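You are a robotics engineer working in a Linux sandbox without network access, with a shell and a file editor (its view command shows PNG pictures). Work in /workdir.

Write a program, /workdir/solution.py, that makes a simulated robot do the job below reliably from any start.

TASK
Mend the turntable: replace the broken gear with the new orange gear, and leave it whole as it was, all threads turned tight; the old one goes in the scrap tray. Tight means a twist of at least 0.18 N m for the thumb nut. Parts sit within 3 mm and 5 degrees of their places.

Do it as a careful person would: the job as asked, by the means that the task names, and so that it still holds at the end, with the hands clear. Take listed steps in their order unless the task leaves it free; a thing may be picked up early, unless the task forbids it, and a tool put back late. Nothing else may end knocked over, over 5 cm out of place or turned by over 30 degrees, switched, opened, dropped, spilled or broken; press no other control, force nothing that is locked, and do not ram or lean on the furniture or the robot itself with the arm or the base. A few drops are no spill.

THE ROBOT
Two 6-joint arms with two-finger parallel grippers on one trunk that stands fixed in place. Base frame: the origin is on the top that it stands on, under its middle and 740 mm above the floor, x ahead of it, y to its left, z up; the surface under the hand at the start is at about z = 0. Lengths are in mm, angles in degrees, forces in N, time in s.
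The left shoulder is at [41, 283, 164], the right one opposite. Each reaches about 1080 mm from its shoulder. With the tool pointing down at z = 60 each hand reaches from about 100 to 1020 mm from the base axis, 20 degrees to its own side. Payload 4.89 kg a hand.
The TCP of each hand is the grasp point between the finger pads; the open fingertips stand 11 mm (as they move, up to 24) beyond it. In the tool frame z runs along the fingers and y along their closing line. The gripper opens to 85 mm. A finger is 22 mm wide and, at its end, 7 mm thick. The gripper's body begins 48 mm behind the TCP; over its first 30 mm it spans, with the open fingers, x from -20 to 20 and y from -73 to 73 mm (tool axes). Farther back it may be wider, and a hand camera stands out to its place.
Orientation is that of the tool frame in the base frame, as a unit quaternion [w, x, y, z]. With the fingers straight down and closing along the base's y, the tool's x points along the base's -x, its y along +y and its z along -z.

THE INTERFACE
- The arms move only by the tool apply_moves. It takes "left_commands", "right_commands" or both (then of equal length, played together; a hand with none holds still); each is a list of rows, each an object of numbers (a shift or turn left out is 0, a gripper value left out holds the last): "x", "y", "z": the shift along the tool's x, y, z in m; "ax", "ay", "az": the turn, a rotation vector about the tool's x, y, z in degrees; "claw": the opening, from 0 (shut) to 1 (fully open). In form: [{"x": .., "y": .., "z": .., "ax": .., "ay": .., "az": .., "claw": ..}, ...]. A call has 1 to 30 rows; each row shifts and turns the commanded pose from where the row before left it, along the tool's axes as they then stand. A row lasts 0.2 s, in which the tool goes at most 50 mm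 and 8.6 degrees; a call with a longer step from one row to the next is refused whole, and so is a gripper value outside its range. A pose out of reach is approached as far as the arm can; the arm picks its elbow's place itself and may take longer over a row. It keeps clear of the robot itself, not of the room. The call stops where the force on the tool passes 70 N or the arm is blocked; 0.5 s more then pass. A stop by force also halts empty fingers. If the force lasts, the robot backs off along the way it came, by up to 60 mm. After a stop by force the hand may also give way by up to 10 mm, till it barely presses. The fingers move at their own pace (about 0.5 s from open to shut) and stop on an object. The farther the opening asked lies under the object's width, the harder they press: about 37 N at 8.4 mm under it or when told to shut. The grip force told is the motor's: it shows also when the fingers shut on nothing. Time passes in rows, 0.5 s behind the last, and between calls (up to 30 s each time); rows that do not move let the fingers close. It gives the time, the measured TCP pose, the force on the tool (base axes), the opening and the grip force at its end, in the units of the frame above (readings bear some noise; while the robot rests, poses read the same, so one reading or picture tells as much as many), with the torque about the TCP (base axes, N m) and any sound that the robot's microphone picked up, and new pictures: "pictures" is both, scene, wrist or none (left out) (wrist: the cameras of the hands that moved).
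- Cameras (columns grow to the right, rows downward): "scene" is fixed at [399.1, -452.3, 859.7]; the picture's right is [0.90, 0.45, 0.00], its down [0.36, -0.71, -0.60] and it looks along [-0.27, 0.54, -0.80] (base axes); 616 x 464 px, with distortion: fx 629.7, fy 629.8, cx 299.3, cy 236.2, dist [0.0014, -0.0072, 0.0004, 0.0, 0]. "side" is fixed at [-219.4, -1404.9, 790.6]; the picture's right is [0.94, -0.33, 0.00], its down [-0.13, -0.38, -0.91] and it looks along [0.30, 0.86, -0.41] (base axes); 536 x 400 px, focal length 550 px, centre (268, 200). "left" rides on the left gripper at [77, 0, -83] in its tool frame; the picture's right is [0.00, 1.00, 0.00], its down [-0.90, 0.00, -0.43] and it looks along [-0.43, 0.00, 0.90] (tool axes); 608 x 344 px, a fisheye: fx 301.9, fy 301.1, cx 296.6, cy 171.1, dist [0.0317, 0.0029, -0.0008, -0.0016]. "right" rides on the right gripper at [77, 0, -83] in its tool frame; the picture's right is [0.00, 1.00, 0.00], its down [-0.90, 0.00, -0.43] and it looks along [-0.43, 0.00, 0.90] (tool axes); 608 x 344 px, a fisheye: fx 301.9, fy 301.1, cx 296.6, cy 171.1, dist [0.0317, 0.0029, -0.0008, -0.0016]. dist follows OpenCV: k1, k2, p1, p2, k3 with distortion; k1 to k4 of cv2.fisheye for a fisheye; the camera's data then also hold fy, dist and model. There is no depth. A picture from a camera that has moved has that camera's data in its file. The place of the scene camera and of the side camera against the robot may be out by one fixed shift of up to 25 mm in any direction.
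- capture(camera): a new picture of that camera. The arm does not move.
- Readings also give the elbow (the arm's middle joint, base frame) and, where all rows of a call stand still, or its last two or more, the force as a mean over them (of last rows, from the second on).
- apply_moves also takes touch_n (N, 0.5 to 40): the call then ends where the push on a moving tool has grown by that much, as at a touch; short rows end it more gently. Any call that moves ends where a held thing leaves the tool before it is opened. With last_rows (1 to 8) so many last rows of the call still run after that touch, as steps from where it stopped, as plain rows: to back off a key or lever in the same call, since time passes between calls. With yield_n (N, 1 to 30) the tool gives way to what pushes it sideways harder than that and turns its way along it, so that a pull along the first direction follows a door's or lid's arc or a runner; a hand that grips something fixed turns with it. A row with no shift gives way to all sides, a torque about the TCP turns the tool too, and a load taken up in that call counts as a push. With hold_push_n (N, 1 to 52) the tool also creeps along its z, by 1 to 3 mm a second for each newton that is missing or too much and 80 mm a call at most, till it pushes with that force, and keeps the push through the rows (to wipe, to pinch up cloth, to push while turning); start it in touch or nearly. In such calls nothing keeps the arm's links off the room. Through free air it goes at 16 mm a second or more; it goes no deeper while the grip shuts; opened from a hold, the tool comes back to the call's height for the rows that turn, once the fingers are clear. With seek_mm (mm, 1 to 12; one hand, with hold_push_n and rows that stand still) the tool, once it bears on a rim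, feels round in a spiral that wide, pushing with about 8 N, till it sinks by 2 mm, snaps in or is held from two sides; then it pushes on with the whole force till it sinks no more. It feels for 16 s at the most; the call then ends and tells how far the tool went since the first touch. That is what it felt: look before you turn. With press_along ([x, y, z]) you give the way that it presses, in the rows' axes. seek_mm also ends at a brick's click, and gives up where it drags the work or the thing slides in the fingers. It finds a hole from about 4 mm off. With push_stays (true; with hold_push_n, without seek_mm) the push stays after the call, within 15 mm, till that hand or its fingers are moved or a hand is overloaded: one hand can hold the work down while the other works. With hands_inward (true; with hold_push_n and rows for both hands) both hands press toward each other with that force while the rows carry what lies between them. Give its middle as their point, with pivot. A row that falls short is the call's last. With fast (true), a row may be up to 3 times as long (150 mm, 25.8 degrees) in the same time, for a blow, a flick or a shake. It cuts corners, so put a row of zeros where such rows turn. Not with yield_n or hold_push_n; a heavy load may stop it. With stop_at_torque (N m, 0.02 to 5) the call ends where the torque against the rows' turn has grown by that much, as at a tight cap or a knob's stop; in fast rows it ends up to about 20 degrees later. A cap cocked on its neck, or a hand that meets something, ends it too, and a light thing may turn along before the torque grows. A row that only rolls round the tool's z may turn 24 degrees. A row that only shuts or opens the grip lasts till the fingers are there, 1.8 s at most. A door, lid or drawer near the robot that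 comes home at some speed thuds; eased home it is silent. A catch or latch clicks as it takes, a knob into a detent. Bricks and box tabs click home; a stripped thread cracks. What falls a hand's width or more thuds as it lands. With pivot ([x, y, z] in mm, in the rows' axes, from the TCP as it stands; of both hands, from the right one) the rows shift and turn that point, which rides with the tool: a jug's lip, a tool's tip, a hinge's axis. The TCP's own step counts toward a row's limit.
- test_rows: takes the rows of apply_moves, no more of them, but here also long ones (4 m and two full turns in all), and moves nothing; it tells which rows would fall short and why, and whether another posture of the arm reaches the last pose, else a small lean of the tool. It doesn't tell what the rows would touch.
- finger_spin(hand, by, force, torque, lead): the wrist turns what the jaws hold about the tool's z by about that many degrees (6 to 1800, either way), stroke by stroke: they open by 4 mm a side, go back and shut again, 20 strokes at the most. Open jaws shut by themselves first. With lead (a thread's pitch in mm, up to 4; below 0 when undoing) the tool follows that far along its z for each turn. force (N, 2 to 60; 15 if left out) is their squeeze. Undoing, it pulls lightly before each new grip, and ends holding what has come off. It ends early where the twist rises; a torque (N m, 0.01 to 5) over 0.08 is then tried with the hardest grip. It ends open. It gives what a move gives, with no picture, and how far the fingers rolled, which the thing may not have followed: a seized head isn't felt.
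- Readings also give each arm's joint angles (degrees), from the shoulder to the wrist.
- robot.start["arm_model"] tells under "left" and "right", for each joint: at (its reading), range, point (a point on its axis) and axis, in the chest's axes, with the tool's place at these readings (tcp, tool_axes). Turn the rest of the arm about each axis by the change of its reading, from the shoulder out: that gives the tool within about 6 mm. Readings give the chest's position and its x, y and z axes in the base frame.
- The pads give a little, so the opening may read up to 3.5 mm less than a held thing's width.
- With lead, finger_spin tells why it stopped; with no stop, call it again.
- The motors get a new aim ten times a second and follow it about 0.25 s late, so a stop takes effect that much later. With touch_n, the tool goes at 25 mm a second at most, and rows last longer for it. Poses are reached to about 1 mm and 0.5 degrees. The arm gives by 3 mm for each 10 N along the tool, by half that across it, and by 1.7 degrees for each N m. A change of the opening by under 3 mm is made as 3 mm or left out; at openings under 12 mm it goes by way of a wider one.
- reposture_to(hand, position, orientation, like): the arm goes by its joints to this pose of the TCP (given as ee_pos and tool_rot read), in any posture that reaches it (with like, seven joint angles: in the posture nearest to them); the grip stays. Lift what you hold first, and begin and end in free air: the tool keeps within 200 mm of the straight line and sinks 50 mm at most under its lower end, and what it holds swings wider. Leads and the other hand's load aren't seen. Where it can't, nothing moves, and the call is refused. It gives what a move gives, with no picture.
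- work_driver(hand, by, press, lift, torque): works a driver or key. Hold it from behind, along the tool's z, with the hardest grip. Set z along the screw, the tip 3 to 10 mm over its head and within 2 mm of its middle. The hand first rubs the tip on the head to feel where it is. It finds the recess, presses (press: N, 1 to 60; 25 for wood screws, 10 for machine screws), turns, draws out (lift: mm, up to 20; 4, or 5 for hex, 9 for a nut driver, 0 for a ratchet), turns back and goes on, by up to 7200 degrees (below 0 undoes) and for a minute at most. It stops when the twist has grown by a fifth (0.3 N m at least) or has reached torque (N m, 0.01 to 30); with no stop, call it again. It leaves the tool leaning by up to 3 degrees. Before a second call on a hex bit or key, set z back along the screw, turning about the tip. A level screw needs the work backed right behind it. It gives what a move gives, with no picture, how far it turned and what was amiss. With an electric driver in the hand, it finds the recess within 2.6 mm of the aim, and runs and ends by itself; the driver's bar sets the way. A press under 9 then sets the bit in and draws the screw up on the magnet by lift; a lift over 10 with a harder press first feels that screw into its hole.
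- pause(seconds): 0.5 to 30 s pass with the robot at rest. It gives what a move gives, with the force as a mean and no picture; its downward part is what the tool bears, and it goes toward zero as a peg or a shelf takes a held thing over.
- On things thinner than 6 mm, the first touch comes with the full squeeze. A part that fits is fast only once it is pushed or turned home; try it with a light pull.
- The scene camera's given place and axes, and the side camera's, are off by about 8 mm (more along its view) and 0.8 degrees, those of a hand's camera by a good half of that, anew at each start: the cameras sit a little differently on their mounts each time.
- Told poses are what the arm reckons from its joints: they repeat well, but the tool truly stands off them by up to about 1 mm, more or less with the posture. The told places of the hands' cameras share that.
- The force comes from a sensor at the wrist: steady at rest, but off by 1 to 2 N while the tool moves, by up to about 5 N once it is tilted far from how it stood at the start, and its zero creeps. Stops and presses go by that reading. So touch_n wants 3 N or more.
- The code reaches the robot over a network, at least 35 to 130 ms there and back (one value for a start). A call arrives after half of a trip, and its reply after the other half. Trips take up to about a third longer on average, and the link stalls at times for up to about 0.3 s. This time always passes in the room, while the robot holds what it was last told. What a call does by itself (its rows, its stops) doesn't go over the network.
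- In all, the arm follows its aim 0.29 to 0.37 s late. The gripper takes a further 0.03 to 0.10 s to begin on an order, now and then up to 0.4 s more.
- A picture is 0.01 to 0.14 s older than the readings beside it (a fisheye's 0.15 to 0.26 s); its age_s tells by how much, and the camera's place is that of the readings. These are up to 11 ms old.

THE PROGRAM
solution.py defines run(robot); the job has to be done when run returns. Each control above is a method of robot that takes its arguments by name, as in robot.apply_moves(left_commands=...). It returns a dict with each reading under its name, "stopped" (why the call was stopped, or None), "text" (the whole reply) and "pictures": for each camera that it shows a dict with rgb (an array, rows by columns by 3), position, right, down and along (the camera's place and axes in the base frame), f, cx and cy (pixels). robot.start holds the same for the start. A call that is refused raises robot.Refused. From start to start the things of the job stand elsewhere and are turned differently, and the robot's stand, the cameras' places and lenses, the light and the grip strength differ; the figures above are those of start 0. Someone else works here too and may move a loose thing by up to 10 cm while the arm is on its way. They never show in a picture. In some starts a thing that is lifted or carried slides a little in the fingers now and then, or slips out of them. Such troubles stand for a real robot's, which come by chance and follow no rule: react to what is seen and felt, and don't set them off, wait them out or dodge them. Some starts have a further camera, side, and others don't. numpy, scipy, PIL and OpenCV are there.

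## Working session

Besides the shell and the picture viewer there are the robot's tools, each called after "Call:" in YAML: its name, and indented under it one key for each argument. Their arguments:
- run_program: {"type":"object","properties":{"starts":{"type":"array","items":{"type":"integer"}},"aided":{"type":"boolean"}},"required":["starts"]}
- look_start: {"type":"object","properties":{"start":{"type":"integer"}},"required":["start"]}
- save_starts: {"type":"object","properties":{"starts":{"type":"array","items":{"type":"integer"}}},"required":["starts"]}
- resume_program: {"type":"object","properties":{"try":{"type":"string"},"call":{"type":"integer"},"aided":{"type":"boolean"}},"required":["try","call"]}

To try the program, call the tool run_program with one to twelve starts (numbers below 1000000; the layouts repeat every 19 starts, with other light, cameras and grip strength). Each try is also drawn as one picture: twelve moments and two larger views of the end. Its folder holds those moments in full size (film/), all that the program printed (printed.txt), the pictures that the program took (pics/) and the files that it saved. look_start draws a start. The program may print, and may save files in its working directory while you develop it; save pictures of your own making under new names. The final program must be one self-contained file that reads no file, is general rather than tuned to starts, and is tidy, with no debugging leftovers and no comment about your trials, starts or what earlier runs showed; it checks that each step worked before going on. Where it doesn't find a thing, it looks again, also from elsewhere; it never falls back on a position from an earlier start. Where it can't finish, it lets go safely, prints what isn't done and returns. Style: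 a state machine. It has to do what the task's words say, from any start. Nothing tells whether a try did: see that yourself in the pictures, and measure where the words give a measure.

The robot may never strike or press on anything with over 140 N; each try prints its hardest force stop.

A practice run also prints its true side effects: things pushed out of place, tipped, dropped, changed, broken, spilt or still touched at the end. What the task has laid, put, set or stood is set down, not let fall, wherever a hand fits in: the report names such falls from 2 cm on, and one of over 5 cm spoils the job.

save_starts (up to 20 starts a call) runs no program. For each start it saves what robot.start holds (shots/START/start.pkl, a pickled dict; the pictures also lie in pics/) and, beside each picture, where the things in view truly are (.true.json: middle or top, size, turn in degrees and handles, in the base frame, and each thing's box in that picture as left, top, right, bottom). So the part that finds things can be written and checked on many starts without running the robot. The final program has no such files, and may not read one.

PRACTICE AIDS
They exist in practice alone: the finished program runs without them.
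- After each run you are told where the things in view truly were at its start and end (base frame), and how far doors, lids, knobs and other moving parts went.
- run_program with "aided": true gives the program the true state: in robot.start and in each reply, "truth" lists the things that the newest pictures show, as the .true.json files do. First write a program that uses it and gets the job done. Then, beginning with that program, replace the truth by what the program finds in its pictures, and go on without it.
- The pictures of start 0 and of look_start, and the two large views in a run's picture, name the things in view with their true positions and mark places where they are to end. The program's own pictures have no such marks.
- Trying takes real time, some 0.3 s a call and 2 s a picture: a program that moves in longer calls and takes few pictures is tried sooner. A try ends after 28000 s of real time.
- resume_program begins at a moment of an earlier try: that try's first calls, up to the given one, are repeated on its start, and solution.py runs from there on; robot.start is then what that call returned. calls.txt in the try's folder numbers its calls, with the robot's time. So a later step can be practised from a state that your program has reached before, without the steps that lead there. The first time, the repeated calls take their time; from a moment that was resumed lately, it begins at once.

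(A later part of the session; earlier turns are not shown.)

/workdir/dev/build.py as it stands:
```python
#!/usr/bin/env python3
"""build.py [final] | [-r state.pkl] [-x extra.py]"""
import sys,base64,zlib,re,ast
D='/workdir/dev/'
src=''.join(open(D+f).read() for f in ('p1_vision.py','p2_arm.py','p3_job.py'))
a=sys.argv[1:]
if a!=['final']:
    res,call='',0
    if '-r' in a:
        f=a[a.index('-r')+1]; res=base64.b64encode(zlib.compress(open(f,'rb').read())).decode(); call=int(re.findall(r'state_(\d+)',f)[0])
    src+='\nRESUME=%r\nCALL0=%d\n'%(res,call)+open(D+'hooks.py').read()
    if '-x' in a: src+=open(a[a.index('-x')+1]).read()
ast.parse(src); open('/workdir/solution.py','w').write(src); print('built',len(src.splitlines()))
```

Call:
run_program:
  starts: [19,20,21,22,23,24,25,26,27,28,29,30]
  aided: true

```text
start 19: the program ran to its end; ended at 522 s after 269 calls; force stops 0; side effects: none; picture: runs/011_start19/film.png
truly, at the start (base frame, mm): teal gear middle [220.0, 40.0, 85.0], turned -90.0 degrees; orange gear middle [257.0, 164.0, 13.0], turned -169.0 degrees; blue bridge middle [220.0, 0.0, 82.0], turned -90.0 degrees; dotted platter middle [220.0, 40.0, 120.0], turned -90.0 degrees; thumb nut middle [220.0, -90.0, 94.0], turned -90.0 degrees; broken gear middle [220.0, -7.0, 63.0], turned -90.0 degrees; scrap tray top [150.0, -212.0, 4.0], turned -98.0 degrees; leaflet middle [525.0, -102.0, 133.0], turned -77.0 degrees; filament spool middle [570.0, 560.0, 32.0], turned -90.0 degrees; stepper motor middle [600.0, -580.0, 31.0], turned -75.0 degrees
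truly, at the end (base frame, mm): teal gear middle [223.0, 38.0, 85.0], turned -94.0 degrees; orange gear middle [257.0, 164.0, 13.0], turned -169.0 degrees; blue bridge middle [182.0, 76.0, 55.0], turned -161.0 degrees; dotted platter middle [312.0, -220.0, 13.0], turned -90.0 degrees; thumb nut middle [336.0, 139.0, 8.0], turned -158.0 degrees; thumb nut middle [348.0, -51.0, 8.0], turned -158.0 degrees; broken gear middle [222.0, -9.0, 63.0], turned -88.0 degrees; scrap tray top [150.0, -212.0, 4.0], turned -98.0 degrees; turntable housing middle [222.0, -2.0, 49.0], turned -91.0 degrees; scrap tray middle [150.0, -212.0, 11.0], turned -98.0 degrees; leaflet middle [525.0, -102.0, 133.0], turned -77.0 degrees
take off the bridge: the bridge slipped from the fingers
take off the bridge: the fingers met something beside the bridge
take off the bridge: the fingers met something beside the bridge
take off the bridge: the fingers met something beside the bridge
take off the bridge: the fingers met something beside the bridge
take off the bridge: the fingers met something beside the bridge
take off the bridge: the fingers missed the bridge
take off the bridge: the fingers met something beside the bridge
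not done: take off the bridge, scrap the broken gear, fit the new gear, fit the bridge, fit the far nut, fit the near nut, fit the platter

start 20: the program ran to its end; ended at 2057 s after 911 calls; force stops 0; side effects: none; picture: runs/011_start20/film.png
truly, at the start (base frame, mm): teal gear middle [270.0, 90.0, 85.0], turned -90.0 degrees; orange gear middle [167.0, 192.0, 13.0], turned 16.0 degrees; blue bridge middle [270.0, 50.0, 82.0], turned -90.0 degrees; dotted platter middle [270.0, 90.0, 120.0], turned -90.0 degrees; thumb nut middle [270.0, 140.0, 94.0], turned -90.0 degrees; thumb nut middle [270.0, -40.0, 94.0], turned -90.0 degrees; broken gear middle [270.0, 43.0, 63.0], turned -90.0 degrees; scrap tray top [281.0, -199.0, 4.0], turned -108.0 degrees; leaflet middle [565.0, 105.0, 133.0], turned -80.0 degrees; filament spool middle [620.0, 610.0, 32.0], turned -90.0 degrees; scrap tray middle [281.0, -199.0, 11.0], turned -108.0 degrees; turntable housing middle [270.0, 50.0, 49.0], turned -90.0 degrees
truly, at the end (base frame, mm): teal gear middle [270.0, 89.0, 85.0], turned -90.0 degrees; orange gear middle [167.0, 192.0, 13.0], turned 16.0 degrees; blue bridge middle [269.0, 49.0, 82.0], turned -90.0 degrees; dotted platter middle [276.0, 284.0, 13.0], turned -90.0 degrees; thumb nut middle [270.0, 139.0, 94.0], turned -90.0 degrees; thumb nut middle [395.0, -185.0, 8.0], turned 83.0 degrees; broken gear middle [269.0, 42.0, 63.0], turned -90.0 degrees; scrap tray top [281.0, -199.0, 4.0], turned -108.0 degrees; scrap tray middle [281.0, -199.0, 11.0], turned -108.0 degrees; leaflet middle [565.0, 105.0, 133.0], turned -80.0 degrees; turntable housing middle [269.0, 49.0, 49.0], turned -90.0 degrees
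take off the near nut: the near nut slipped from the fingers
take off the near nut: the near nut does not come to lie upright
take off the near nut: the near nut does not come to lie upright
take off the near nut: the near nut does not come to lie upright
take off the near nut: the near nut does not come to lie upright
take off the near nut: the fingers missed the near nut
take off the near nut: the near nut does not come to lie upright
take off the near nut: the near nut does not come to lie upright
not done: take off the near nut, take off the far nut, take off the bridge, scrap the broken gear, fit the new gear, fit the bridge, fit the far nut, fit the near nut, fit the platter

start 21: the program ran to its end; ended at 1335 s after 625 calls; force stops 0; side effects: none; picture: runs/011_start21/film.png
truly, at the start (base frame, mm): teal gear middle [220.0, 240.0, 85.0], turned -90.0 degrees; orange gear middle [410.0, 268.0, 13.0], turned 159.0 degrees; blue bridge middle [220.0, 200.0, 82.0], turned -90.0 degrees; dotted platter middle [220.0, 240.0, 120.0], turned -90.0 degrees; thumb nut middle [220.0, 110.0, 94.0], turned -90.0 degrees; broken gear middle [220.0, 193.0, 63.0], turned -90.0 degrees; scrap tray top [306.0, -93.0, 4.0], turned -92.0 degrees; leaflet middle [563.0, 110.0, 133.0], turned -91.0 degrees; scrap tray middle [306.0, -93.0, 11.0], turned -92.0 degrees; turntable housing middle [220.0, 200.0, 49.0], turned -90.0 degrees
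truly, at the end (base frame, mm): teal gear middle [220.0, 240.0, 85.0], turned -90.0 degrees; orange gear middle [410.0, 268.0, 13.0], turned 159.0 degrees; blue bridge middle [220.0, 199.0, 82.0], turned -90.0 degrees; dotted platter middle [345.0, 105.0, 13.0], turned -66.0 degrees; thumb nut middle [73.0, -89.0, 8.0], turned 98.0 degrees; thumb nut middle [433.0, 200.0, 8.0], turned -113.0 degrees; broken gear middle [220.0, 193.0, 63.0], turned -90.0 degrees; scrap tray top [306.0, -93.0, 4.0], turned -92.0 degrees; scrap tray middle [306.0, -93.0, 11.0], turned -92.0 degrees; turntable housing middle [220.0, 199.0, 49.0], turned -90.0 degrees
take off the platter: the platter slipped from the fingers
take off the far nut: the far nut slipped from the fingers
take off the far nut: the fingers missed the far nut
take off the far nut: the fingers missed the far nut
take off the far nut: the fingers missed the far nut
take off the far nut: the fingers missed the far nut
take off the far nut: the fingers missed the far nut
take off the far nut: the far nut does not come to lie upright
take off the far nut: the fingers missed the far nut
not done: take off the far nut, take off the bridge, scrap the broken gear, fit the new gear, fit the bridge, fit the far nut, fit the near nut, fit the platter

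start 22: the program ran to its end; ended at 1118 s after 546 calls; force stops 0; side effects: none; picture: runs/011_start22/film.png
truly, at the start (base frame, mm): teal gear middle [220.0, 190.0, 85.0], turned -90.0 degrees; orange gear middle [259.0, 347.0, 13.0], turned -142.0 degrees; blue bridge middle [220.0, 150.0, 82.0], turned -90.0 degrees; dotted platter middle [220.0, 190.0, 120.0], turned -90.0 degrees; thumb nut middle [220.0, 240.0, 94.0], turned -90.0 degrees; thumb nut middle [220.0, 60.0, 94.0], turned -90.0 degrees; broken gear middle [220.0, 143.0, 63.0], turned -90.0 degrees; scrap tray top [277.0, -88.0, 4.0], turned -110.0 degrees; filament spool middle [570.0, 710.0, 32.0], turned -90.0 degrees; leaflet middle [483.0, 257.0, 133.0], turned -91.0 degrees; scrap tray middle [277.0, -88.0, 11.0], turned -110.0 degrees; turntable housing middle [220.0, 150.0, 49.0], turned -90.0 degrees
truly, at the end (base frame, mm): teal gear middle [220.0, 190.0, 85.0], turned -90.0 degrees; orange gear middle [220.0, 143.0, 63.0], turned -142.0 degrees; blue bridge middle [219.0, 149.0, 81.0], turned -90.0 degrees; dotted platter middle [220.0, 190.0, 120.0], turned -90.0 degrees; thumb nut middle [220.0, 240.0, 94.0], turned -47.0 degrees; thumb nut middle [220.0, 60.0, 94.0], turned -55.0 degrees; broken gear middle [277.0, -88.0, 17.0], turned -90.0 degrees; scrap tray top [277.0, -88.0, 4.0], turned -110.0 degrees; turntable housing middle [220.0, 150.0, 49.0], turned -90.0 degrees; leaflet middle [484.0, 257.0, 133.0], turned -91.0 degrees; scrap tray middle [277.0, -88.0, 11.0], turned -110.0 degrees
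take off the platter: the platter slipped from the fingers
take off the bridge: the bridge slipped from the fingers
take off the bridge: the fingers met something beside the bridge
take off the bridge: the fingers met something beside the bridge
take off the bridge: the fingers met something beside the bridge
fit the platter: the platter slipped from the fingers
fit the platter: the fingers missed the platter

start 23: the program ran to its end; ended at 1207 s after 574 calls; force stops 0; side effects: none; picture: runs/011_start23/film.png
truly, at the start (base frame, mm): teal gear middle [270.0, 190.0, 85.0], turned -90.0 degrees; orange gear middle [130.0, 304.0, 13.0], turned -179.0 degrees; blue bridge middle [270.0, 150.0, 82.0], turned -90.0 degrees; dotted platter middle [270.0, 190.0, 120.0], turned -90.0 degrees; thumb nut middle [270.0, 240.0, 94.0], turned -90.0 degrees; thumb nut middle [270.0, 60.0, 94.0], turned -90.0 degrees; broken gear middle [270.0, 143.0, 63.0], turned -90.0 degrees; scrap tray top [354.0, -194.0, 4.0], turned -74.0 degrees; leaflet middle [523.0, 206.0, 133.0], turned -91.0 degrees; filament spool middle [620.0, 710.0, 32.0], turned -90.0 degrees; scrap tray middle [354.0, -194.0, 11.0], turned -74.0 degrees; turntable housing middle [270.0, 150.0, 49.0], turned -90.0 degrees
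truly, at the end (base frame, mm): teal gear middle [271.0, 189.0, 85.0], turned -94.0 degrees; orange gear middle [270.0, 142.0, 63.0], turned -165.0 degrees; blue bridge middle [271.0, 149.0, 81.0], turned -91.0 degrees; dotted platter middle [271.0, 189.0, 120.0], turned -30.0 degrees; thumb nut middle [271.0, 239.0, 94.0], turned -93.0 degrees; thumb nut middle [270.0, 59.0, 94.0], turned -25.0 degrees; broken gear middle [356.0, -195.0, 17.0], turned -90.0 degrees; scrap tray top [354.0, -194.0, 4.0], turned -74.0 degrees; turntable housing middle [270.0, 149.0, 49.0], turned -91.0 degrees; leaflet middle [523.0, 206.0, 133.0], turned -91.0 degrees
take off the platter: the platter slipped from the fingers
fit the bridge: the bridge slipped from the fingers
fit the bridge: the bridge does not show in its place
fit the platter: the platter slipped from the fingers
fit the platter: the platter does not go home

start 24: the program ran to its end; ended at 2069 s after 915 calls; force stops 0; side effects: none; picture: runs/011_start24/film.png
truly, at the start (base frame, mm): teal gear middle [220.0, 40.0, 85.0], turned -90.0 degrees; orange gear middle [293.0, 187.0, 13.0], turned -90.0 degrees; blue bridge middle [220.0, 0.0, 82.0], turned -90.0 degrees; dotted platter middle [220.0, 40.0, 120.0], turned -90.0 degrees; thumb nut middle [220.0, 90.0, 94.0], turned -90.0 degrees; thumb nut middle [220.0, -90.0, 94.0], turned -90.0 degrees; broken gear middle [220.0, -7.0, 63.0], turned -90.0 degrees; scrap tray top [166.0, -210.0, 4.0], turned -103.0 degrees; leaflet middle [496.0, -22.0, 133.0], turned -76.0 degrees; stepper motor middle [600.0, -580.0, 31.0], turned -75.0 degrees; filament spool middle [570.0, 560.0, 32.0], turned -90.0 degrees; turntable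 housing middle [220.0, 0.0, 49.0], turned -90.0 degrees
truly, at the end (base frame, mm): teal gear middle [220.0, 39.0, 85.0], turned -90.0 degrees; orange gear middle [293.0, 187.0, 13.0], turned -90.0 degrees; blue bridge middle [220.0, -1.0, 82.0], turned -90.0 degrees; dotted platter middle [325.0, -219.0, 13.0], turned -90.0 degrees; thumb nut middle [220.0, 89.0, 94.0], turned -90.0 degrees; thumb nut middle [118.0, 247.0, 8.0], turned -129.0 degrees; broken gear middle [220.0, -7.0, 63.0], turned -90.0 degrees; scrap tray top [166.0, -210.0, 4.0], turned -103.0 degrees; turntable housing middle [220.0, -1.0, 49.0], turned -90.0 degrees
take off the near nut: the near nut slipped from the fingers
take off the near nut: the near nut does not come to lie upright
take off the near nut: the near nut does not come to lie upright
take off the near nut: the near nut does not come to lie upright
take off the near nut: the near nut does not come to lie upright
take off the near nut: the near nut does not come to lie upright
take off the near nut: the right hand did not get to [ 90. 302. 200.]
take off the near nut: the near nut does not come to lie upright
not done: take off the near nut, take off the far nut, take off the bridge, scrap the broken gear, fit the new gear, fit the bridge, fit the far nut, fit the near nut, fit the platter

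start 25: the program ran to its end; ended at 367 s after 183 calls; force stops 0; side effects: none; picture: runs/011_start25/film.png
truly, at the start (base frame, mm): teal gear middle [320.0, 90.0, 85.0], turned -90.0 degrees; orange gear middle [441.0, 109.0, 13.0], turned 62.0 degrees; blue bridge middle [320.0, 50.0, 82.0], turned -90.0 degrees; dotted platter middle [320.0, 90.0, 120.0], turned -90.0 degrees; thumb nut middle [320.0, 140.0, 94.0], turned -90.0 degrees; thumb nut middle [320.0, -40.0, 94.0], turned -90.0 degrees; broken gear middle [320.0, 43.0, 63.0], turned -90.0 degrees; scrap tray top [378.0, -149.0, 4.0], turned -166.0 degrees; leaflet middle [648.0, 30.0, 133.0], turned -106.0 degrees; filament spool middle [670.0, 610.0, 32.0], turned -90.0 degrees; stepper motor middle [700.0, -530.0, 31.0], turned -75.0 degrees; scrap tray middle [378.0, -149.0, 11.0], turned -166.0 degrees
truly, at the end (base frame, mm): teal gear middle [320.0, 89.0, 85.0], turned -90.0 degrees; orange gear middle [441.0, 109.0, 13.0], turned 62.0 degrees; blue bridge middle [320.0, 49.0, 82.0], turned -90.0 degrees; dotted platter middle [312.0, 272.0, 13.0], turned -90.0 degrees; thumb nut middle [442.0, 195.0, 12.0], turned 3.0 degrees; thumb nut middle [192.0, 44.0, 8.0], turned -91.0 degrees; broken gear middle [320.0, 42.0, 63.0], turned -90.0 degrees; scrap tray top [378.0, -149.0, 4.0], turned -166.0 degrees; turntable housing middle [320.0, 49.0, 49.0], turned -90.0 degrees; leaflet middle [648.0, 30.0, 133.0], turned -106.0 degrees; scrap tray middle [378.0, -149.0, 11.0], turned -166.0 degrees
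take off the far nut: the far nut slipped from the fingers
take off the far nut: the right hand did not get to [441. 210.  75.]
take off the far nut: the right hand did not get to [441. 208. 160.]
take off the far nut: the right hand did not get to [440. 206. 160.]
take off the far nut: the right hand did not get to [439. 204. 160.]
take off the far nut: the right hand did not get to [438. 203. 160.]
take off the far nut: the right hand did not get to [438. 201. 160.]
take off the far nut: the right hand did not get to [437. 200. 160.]
not done: take off the far nut, take off the bridge, scrap the broken gear, fit the new gear, fit the bridge, fit the far nut, fit the near nut, fit the platter
the right hand did not get to [436. 197. 300.]
the right hand did not get to [436. 196. 300.]

start 26: the program ran to its end; ended at 281 s after 147 calls; force stops 0; side effects: none; picture: runs/011_start26/film.png
truly, at the start (base frame, mm): teal gear middle [270.0, 190.0, 85.0], turned -90.0 degrees; orange gear middle [315.0, 364.0, 13.0], turned -131.0 degrees; blue bridge middle [270.0, 150.0, 82.0], turned -90.0 degrees; dotted platter middle [270.0, 190.0, 120.0], turned -90.0 degrees; thumb nut middle [270.0, 240.0, 94.0], turned -90.0 degrees; thumb nut middle [270.0, 60.0, 94.0], turned -90.0 degrees; broken gear middle [270.0, 143.0, 63.0], turned -90.0 degrees; scrap tray top [417.0, -167.0, 4.0], turned -113.0 degrees; scrap tray middle [417.0, -167.0, 11.0], turned -113.0 degrees; leaflet middle [593.0, 205.0, 133.0], turned -108.0 degrees; turntable housing middle [270.0, 150.0, 49.0], turned -90.0 degrees; filament spool middle [620.0, 710.0, 32.0], turned -90.0 degrees
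truly, at the end (base frame, mm): 
take off the platter: the platter slipped from the fingers
take off the platter: the fingers missed the platter
take off the platter: the fingers missed the platter
take off the platter: the fingers missed the platter
take off the platter: the fingers missed the platter
take off the platter: the fingers missed the platter
take off the platter: the fingers missed the platter
take off the platter: the fingers missed the platter
not done: take off the platter, take off the near nut, take off the far nut, take off the bridge, scrap the broken gear, fit the new gear, fit the bridge, fit the far nut, fit the near nut, fit the platter

start 27: the program ran to its end; ended at 301 s after 151 calls; force stops 0; side effects: none; picture: runs/011_start27/film.png
truly, at the start (base frame, mm): teal gear middle [320.0, 90.0, 85.0], turned -90.0 degrees; orange gear middle [539.0, 299.0, 13.0], turned -60.0 degrees; blue bridge middle [320.0, 50.0, 82.0], turned -90.0 degrees; dotted platter middle [320.0, 90.0, 120.0], turned -90.0 degrees; thumb nut middle [320.0, -40.0, 94.0], turned -90.0 degrees; broken gear middle [320.0, 43.0, 63.0], turned -90.0 degrees; scrap tray top [366.0, -142.0, 4.0], turned -62.0 degrees; leaflet middle [674.0, -56.0, 133.0], turned -92.0 degrees; scrap tray middle [366.0, -142.0, 11.0], turned -62.0 degrees; filament spool middle [670.0, 610.0, 32.0], turned -90.0 degrees; turntable housing middle [320.0, 50.0, 49.0], turned -90.0 degrees
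truly, at the end (base frame, mm): teal gear middle [320.0, 90.0, 85.0], turned -90.0 degrees; orange gear middle [539.0, 299.0, 13.0], turned -60.0 degrees; blue bridge middle [320.0, 50.0, 82.0], turned -90.0 degrees; dotted platter middle [356.0, 322.0, 13.0], turned 46.0 degrees; thumb nut middle [320.0, 140.0, 94.0], turned -90.0 degrees; thumb nut middle [320.0, -40.0, 94.0], turned -90.0 degrees; broken gear middle [320.0, 43.0, 63.0], turned -90.0 degrees; scrap tray top [366.0, -142.0, 4.0], turned -62.0 degrees; turntable housing middle [320.0, 50.0, 49.0], turned -90.0 degrees
take off the platter: the platter slipped from the fingers
take off the platter: the fingers missed the platter
take off the platter: the fingers missed the platter
take off the platter: the fingers missed the platter
take off the platter: the fingers missed the platter
take off the platter: the fingers missed the platter
take off the platter: the fingers missed the platter
take off the platter: the fingers missed the platter
not done: take off the platter, take off the near nut, take off the far nut, take off the bridge, scrap the broken gear, fit the new gear, fit the bridge, fit the far nut, fit the near nut, fit the platter

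start 28: the program ran to its end; ended at 1736 s after 779 calls; force stops 0; side effects: none; picture: runs/011_start28/film.png
truly, at the start (base frame, mm): teal gear middle [220.0, 90.0, 85.0], turned -90.0 degrees; orange gear middle [272.0, 286.0, 13.0], turned 53.0 degrees; blue bridge middle [220.0, 50.0, 82.0], turned -90.0 degrees; dotted platter middle [220.0, 90.0, 120.0], turned -90.0 degrees; thumb nut middle [220.0, 140.0, 94.0], turned -90.0 degrees; thumb nut middle [220.0, -40.0, 94.0], turned -90.0 degrees; broken gear middle [220.0, 43.0, 63.0], turned -90.0 degrees; scrap tray top [341.0, -241.0, 4.0], turned -117.0 degrees; leaflet middle [502.0, 70.0, 133.0], turned -87.0 degrees; scrap tray middle [341.0, -241.0, 11.0], turned -117.0 degrees
truly, at the end (base frame, mm): teal gear middle [220.0, 89.0, 85.0], turned -90.0 degrees; orange gear middle [272.0, 286.0, 13.0], turned 53.0 degrees; blue bridge middle [220.0, 49.0, 82.0], turned -90.0 degrees; dotted platter middle [216.0, -147.0, 13.0], turned 170.0 degrees; thumb nut middle [220.0, 139.0, 94.0], turned -90.0 degrees; thumb nut middle [443.0, -230.0, 8.0], turned -49.0 degrees; broken gear middle [220.0, 42.0, 63.0], turned -90.0 degrees; scrap tray top [341.0, -241.0, 4.0], turned -117.0 degrees; scrap tray middle [341.0, -241.0, 11.0], turned -117.0 degrees; leaflet middle [502.0, 70.0, 133.0], turned -87.0 degrees; turntable housing middle [220.0, 49.0, 49.0], turned -90.0 degrees
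take off the platter: the platter slipped from the fingers
take off the near nut: the near nut slipped from the fingers
take off the near nut: the near nut does not come to lie upright
take off the near nut: the near nut does not come to lie upright
take off the near nut: the near nut does not come to lie upright
take off the near nut: the near nut slipped from the fingers
take off the near nut: the near nut slipped from the fingers
take off the near nut: the near nut slipped from the fingers
take off the near nut: the near nut slipped from the fingers
not done: take off the near nut, take off the far nut, take off the bridge, scrap the broken gear, fit the new gear, fit the bridge, fit the far nut, fit the near nut, fit the platter

start 29: the program ran to its end; ended at 438 s after 223 calls; force stops 0; side effects: none; picture: runs/011_start29/film.png
truly, at the start (base frame, mm): teal gear middle [320.0, 240.0, 85.0], turned -90.0 degrees; orange gear middle [265.0, 393.0, 13.0], turned -126.0 degrees; blue bridge middle [320.0, 200.0, 82.0], turned -90.0 degrees; dotted platter middle [320.0, 240.0, 120.0], turned -90.0 degrees; thumb nut middle [320.0, 290.0, 94.0], turned -90.0 degrees; thumb nut middle [320.0, 110.0, 94.0], turned -90.0 degrees; broken gear middle [320.0, 193.0, 63.0], turned -90.0 degrees; scrap tray top [478.0, -87.0, 4.0], turned -69.0 degrees; turntable housing middle [320.0, 200.0, 49.0], turned -90.0 degrees; leaflet middle [583.0, 228.0, 133.0], turned -71.0 degrees; scrap tray middle [478.0, -87.0, 11.0], turned -69.0 degrees; filament spool middle [670.0, 760.0, 32.0], turned -90.0 degrees
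truly, at the end (base frame, mm): teal gear middle [321.0, 239.0, 85.0], turned -89.0 degrees; orange gear middle [265.0, 393.0, 13.0], turned -126.0 degrees; blue bridge middle [253.0, 107.0, 8.0], turned -90.0 degrees; dotted platter middle [303.0, -29.0, 13.0], turned -91.0 degrees; thumb nut middle [192.0, 272.0, 8.0], turned -113.0 degrees; thumb nut middle [192.0, 200.0, 8.0], turned -112.0 degrees; broken gear middle [322.0, 192.0, 63.0], turned -89.0 degrees; scrap tray top [478.0, -87.0, 4.0], turned -69.0 degrees; turntable housing middle [322.0, 199.0, 49.0], turned -89.0 degrees; leaflet middle [583.0, 228.0, 133.0], turned -71.0 degrees; scrap tray middle [478.0, -87.0, 11.0], turned -69.0 degrees
take off the bridge: the bridge slipped from the fingers
take off the bridge: the right hand did not get to [233. 107.  49.]
take off the bridge: the right hand did not get to [239. 107. 160.]
take off the bridge: the fingers missed the bridge
take off the bridge: the right hand did not get to [251. 107.  50.]
take off the bridge: the right hand did not get to [258. 107. 160.]
take off the bridge: the right hand did not get to [248. 107.  50.]
take off the bridge: the right hand did not get to [254. 107. 160.]
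not done: take off the bridge, scrap the broken gear, fit the new gear, fit the bridge, fit the far nut, fit the near nut, fit the platter

start 30: the program ran to its end; ended at 1786 s after 854 calls; force stops 0; side effects: none; picture: runs/011_start30/film.png
truly, at the start (base frame, mm): teal gear middle [320.0, 140.0, 85.0], turned -90.0 degrees; orange gear middle [262.0, 266.0, 13.0], turned 3.0 degrees; blue bridge middle [320.0, 100.0, 82.0], turned -90.0 degrees; dotted platter middle [320.0, 140.0, 120.0], turned -90.0 degrees; thumb nut middle [320.0, 190.0, 94.0], turned -90.0 degrees; thumb nut middle [320.0, 10.0, 94.0], turned -90.0 degrees; broken gear middle [320.0, 93.0, 63.0], turned -90.0 degrees; scrap tray top [278.0, -107.0, 4.0], turned -65.0 degrees; leaflet middle [637.0, -21.0, 133.0], turned -98.0 degrees; filament spool middle [670.0, 660.0, 32.0], turned -90.0 degrees; turntable housing middle [320.0, 100.0, 49.0], turned -90.0 degrees; scrap tray middle [278.0, -107.0, 11.0], turned -65.0 degrees
truly, at the end (base frame, mm): teal gear middle [320.0, 139.0, 85.0], turned -90.0 degrees; orange gear middle [262.0, 266.0, 13.0], turned 3.0 degrees; blue bridge middle [320.0, 99.0, 82.0], turned -90.0 degrees; dotted platter middle [198.0, 116.0, 13.0], turned -90.0 degrees; thumb nut middle [320.0, 189.0, 94.0], turned -90.0 degrees; thumb nut middle [467.0, 83.0, 8.0], turned 159.0 degrees; broken gear middle [320.0, 92.0, 63.0], turned -90.0 degrees; turntable housing middle [320.0, 99.0, 49.0], turned -90.0 degrees; leaflet middle [637.0, -21.0, 133.0], turned -98.0 degrees; scrap tray middle [278.0, -107.0, 11.0], turned -65.0 degrees
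take off the platter: the platter slipped from the fingers
take off the near nut: the near nut slipped from the fingers
take off the near nut: the near nut does not come to lie upright
take off the near nut: the near nut does not come to lie upright
take off the near nut: the near nut does not come to lie upright
take off the near nut: the near nut does not come to lie upright
take off the near nut: the near nut slipped from the fingers
take off the near nut: the near nut does not come to lie upright
take off the near nut: the near nut does not come to lie upright
not done: take off the near nut, take off the far nut, take off the bridge, scrap the broken gear, fit the new gear, fit the bridge, fit the far nut, fit the near nut, fit the platter
```

```bash
cd /workdir/dev; ls -la; wc -l p*.py hooks.py xdrop.py build.py
```

```text
total 144952
drwxr-xr-x 2 agent agent      4096 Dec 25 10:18 .
drwxr-xr-x 7 agent agent      4096 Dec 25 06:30 ..
-rw-r--r-- 1 agent agent       637 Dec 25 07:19 build.py
-rw-r--r-- 1 agent agent      1535 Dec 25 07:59 c2.py
-rw-r--r-- 1 agent agent      1277 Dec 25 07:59 c3.py
-rw-r--r-- 1 agent agent       340 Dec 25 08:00 c4.py
-rw-r--r-- 1 agent agent      1642 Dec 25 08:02 c5.py
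-rw-r--r-- 1 agent agent       683 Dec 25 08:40 c6.py
-rw-r--r-- 1 agent agent      1330 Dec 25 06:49 cal0.py
-rw-r--r-- 1 agent agent      1427 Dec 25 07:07 cal1.py
-rw-r--r-- 1 agent agent       819 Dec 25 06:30 e1.py
-rw-r--r-- 1 agent agent      1231 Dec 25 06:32 e2.py
-rw-r--r-- 1 agent agent       328 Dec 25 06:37 e3.py
-rw-r--r-- 1 agent agent      1500 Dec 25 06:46 e4.py
-rw-r--r-- 1 agent agent      3735 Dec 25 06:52 e5.py
-rw-r--r-- 1 agent agent       290 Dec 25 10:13 ed.py
-rw-r--r-- 1 agent agent      1039 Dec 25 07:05 g1.py
-rw-r--r-- 1 agent agent      2771 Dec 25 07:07 g2.py
-rw-r--r-- 1 agent agent 148156590 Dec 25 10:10 gauge.pkl
-rw-r--r-- 1 agent agent      6589 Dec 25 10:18 hooks.py
-rw-r--r-- 1 agent agent       570 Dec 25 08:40 inh.py
-rw-r--r-- 1 agent agent      2576 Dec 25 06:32 lib0.py
-rw-r--r-- 1 agent agent      6798 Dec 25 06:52 lib1.py
-rw-r--r-- 1 agent agent      1002 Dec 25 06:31 mont.py
-rw-r--r-- 1 agent agent     12168 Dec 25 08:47 old_p2.py
-rw-r--r-- 1 agent agent     29019 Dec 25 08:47 old_p3.py
-rw-r--r-- 1 agent agent     26341 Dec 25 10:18 p1_vision.py
-rw-r--r-- 1 agent agent     14342 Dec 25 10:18 p2_arm.py
-rw-r--r-- 1 agent agent     38316 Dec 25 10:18 p3_job.py
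-rw-r--r-- 1 agent agent      1568 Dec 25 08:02 rv.py
-rw-r--r-- 1 agent agent       948 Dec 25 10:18 t.py
-rw-r--r-- 1 agent agent      1292 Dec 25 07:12 t1.py
-rw-r--r-- 1 agent agent       954 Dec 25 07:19 t2.py
-rw-r--r-- 1 agent agent       881 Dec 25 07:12 tv.py
-rw-r--r-- 1 agent agent      2598 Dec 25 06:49 vis0.py
-rw-r--r-- 1 agent agent      1321 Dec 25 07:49 x1.py
-rw-r--r-- 1 agent agent      1621 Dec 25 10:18 xdrop.py
  598 p1_vision.py
  293 p2_arm.py
  793 p3_job.py
   98 hooks.py
   31 xdrop.py
   13 build.py
 1826 total
```

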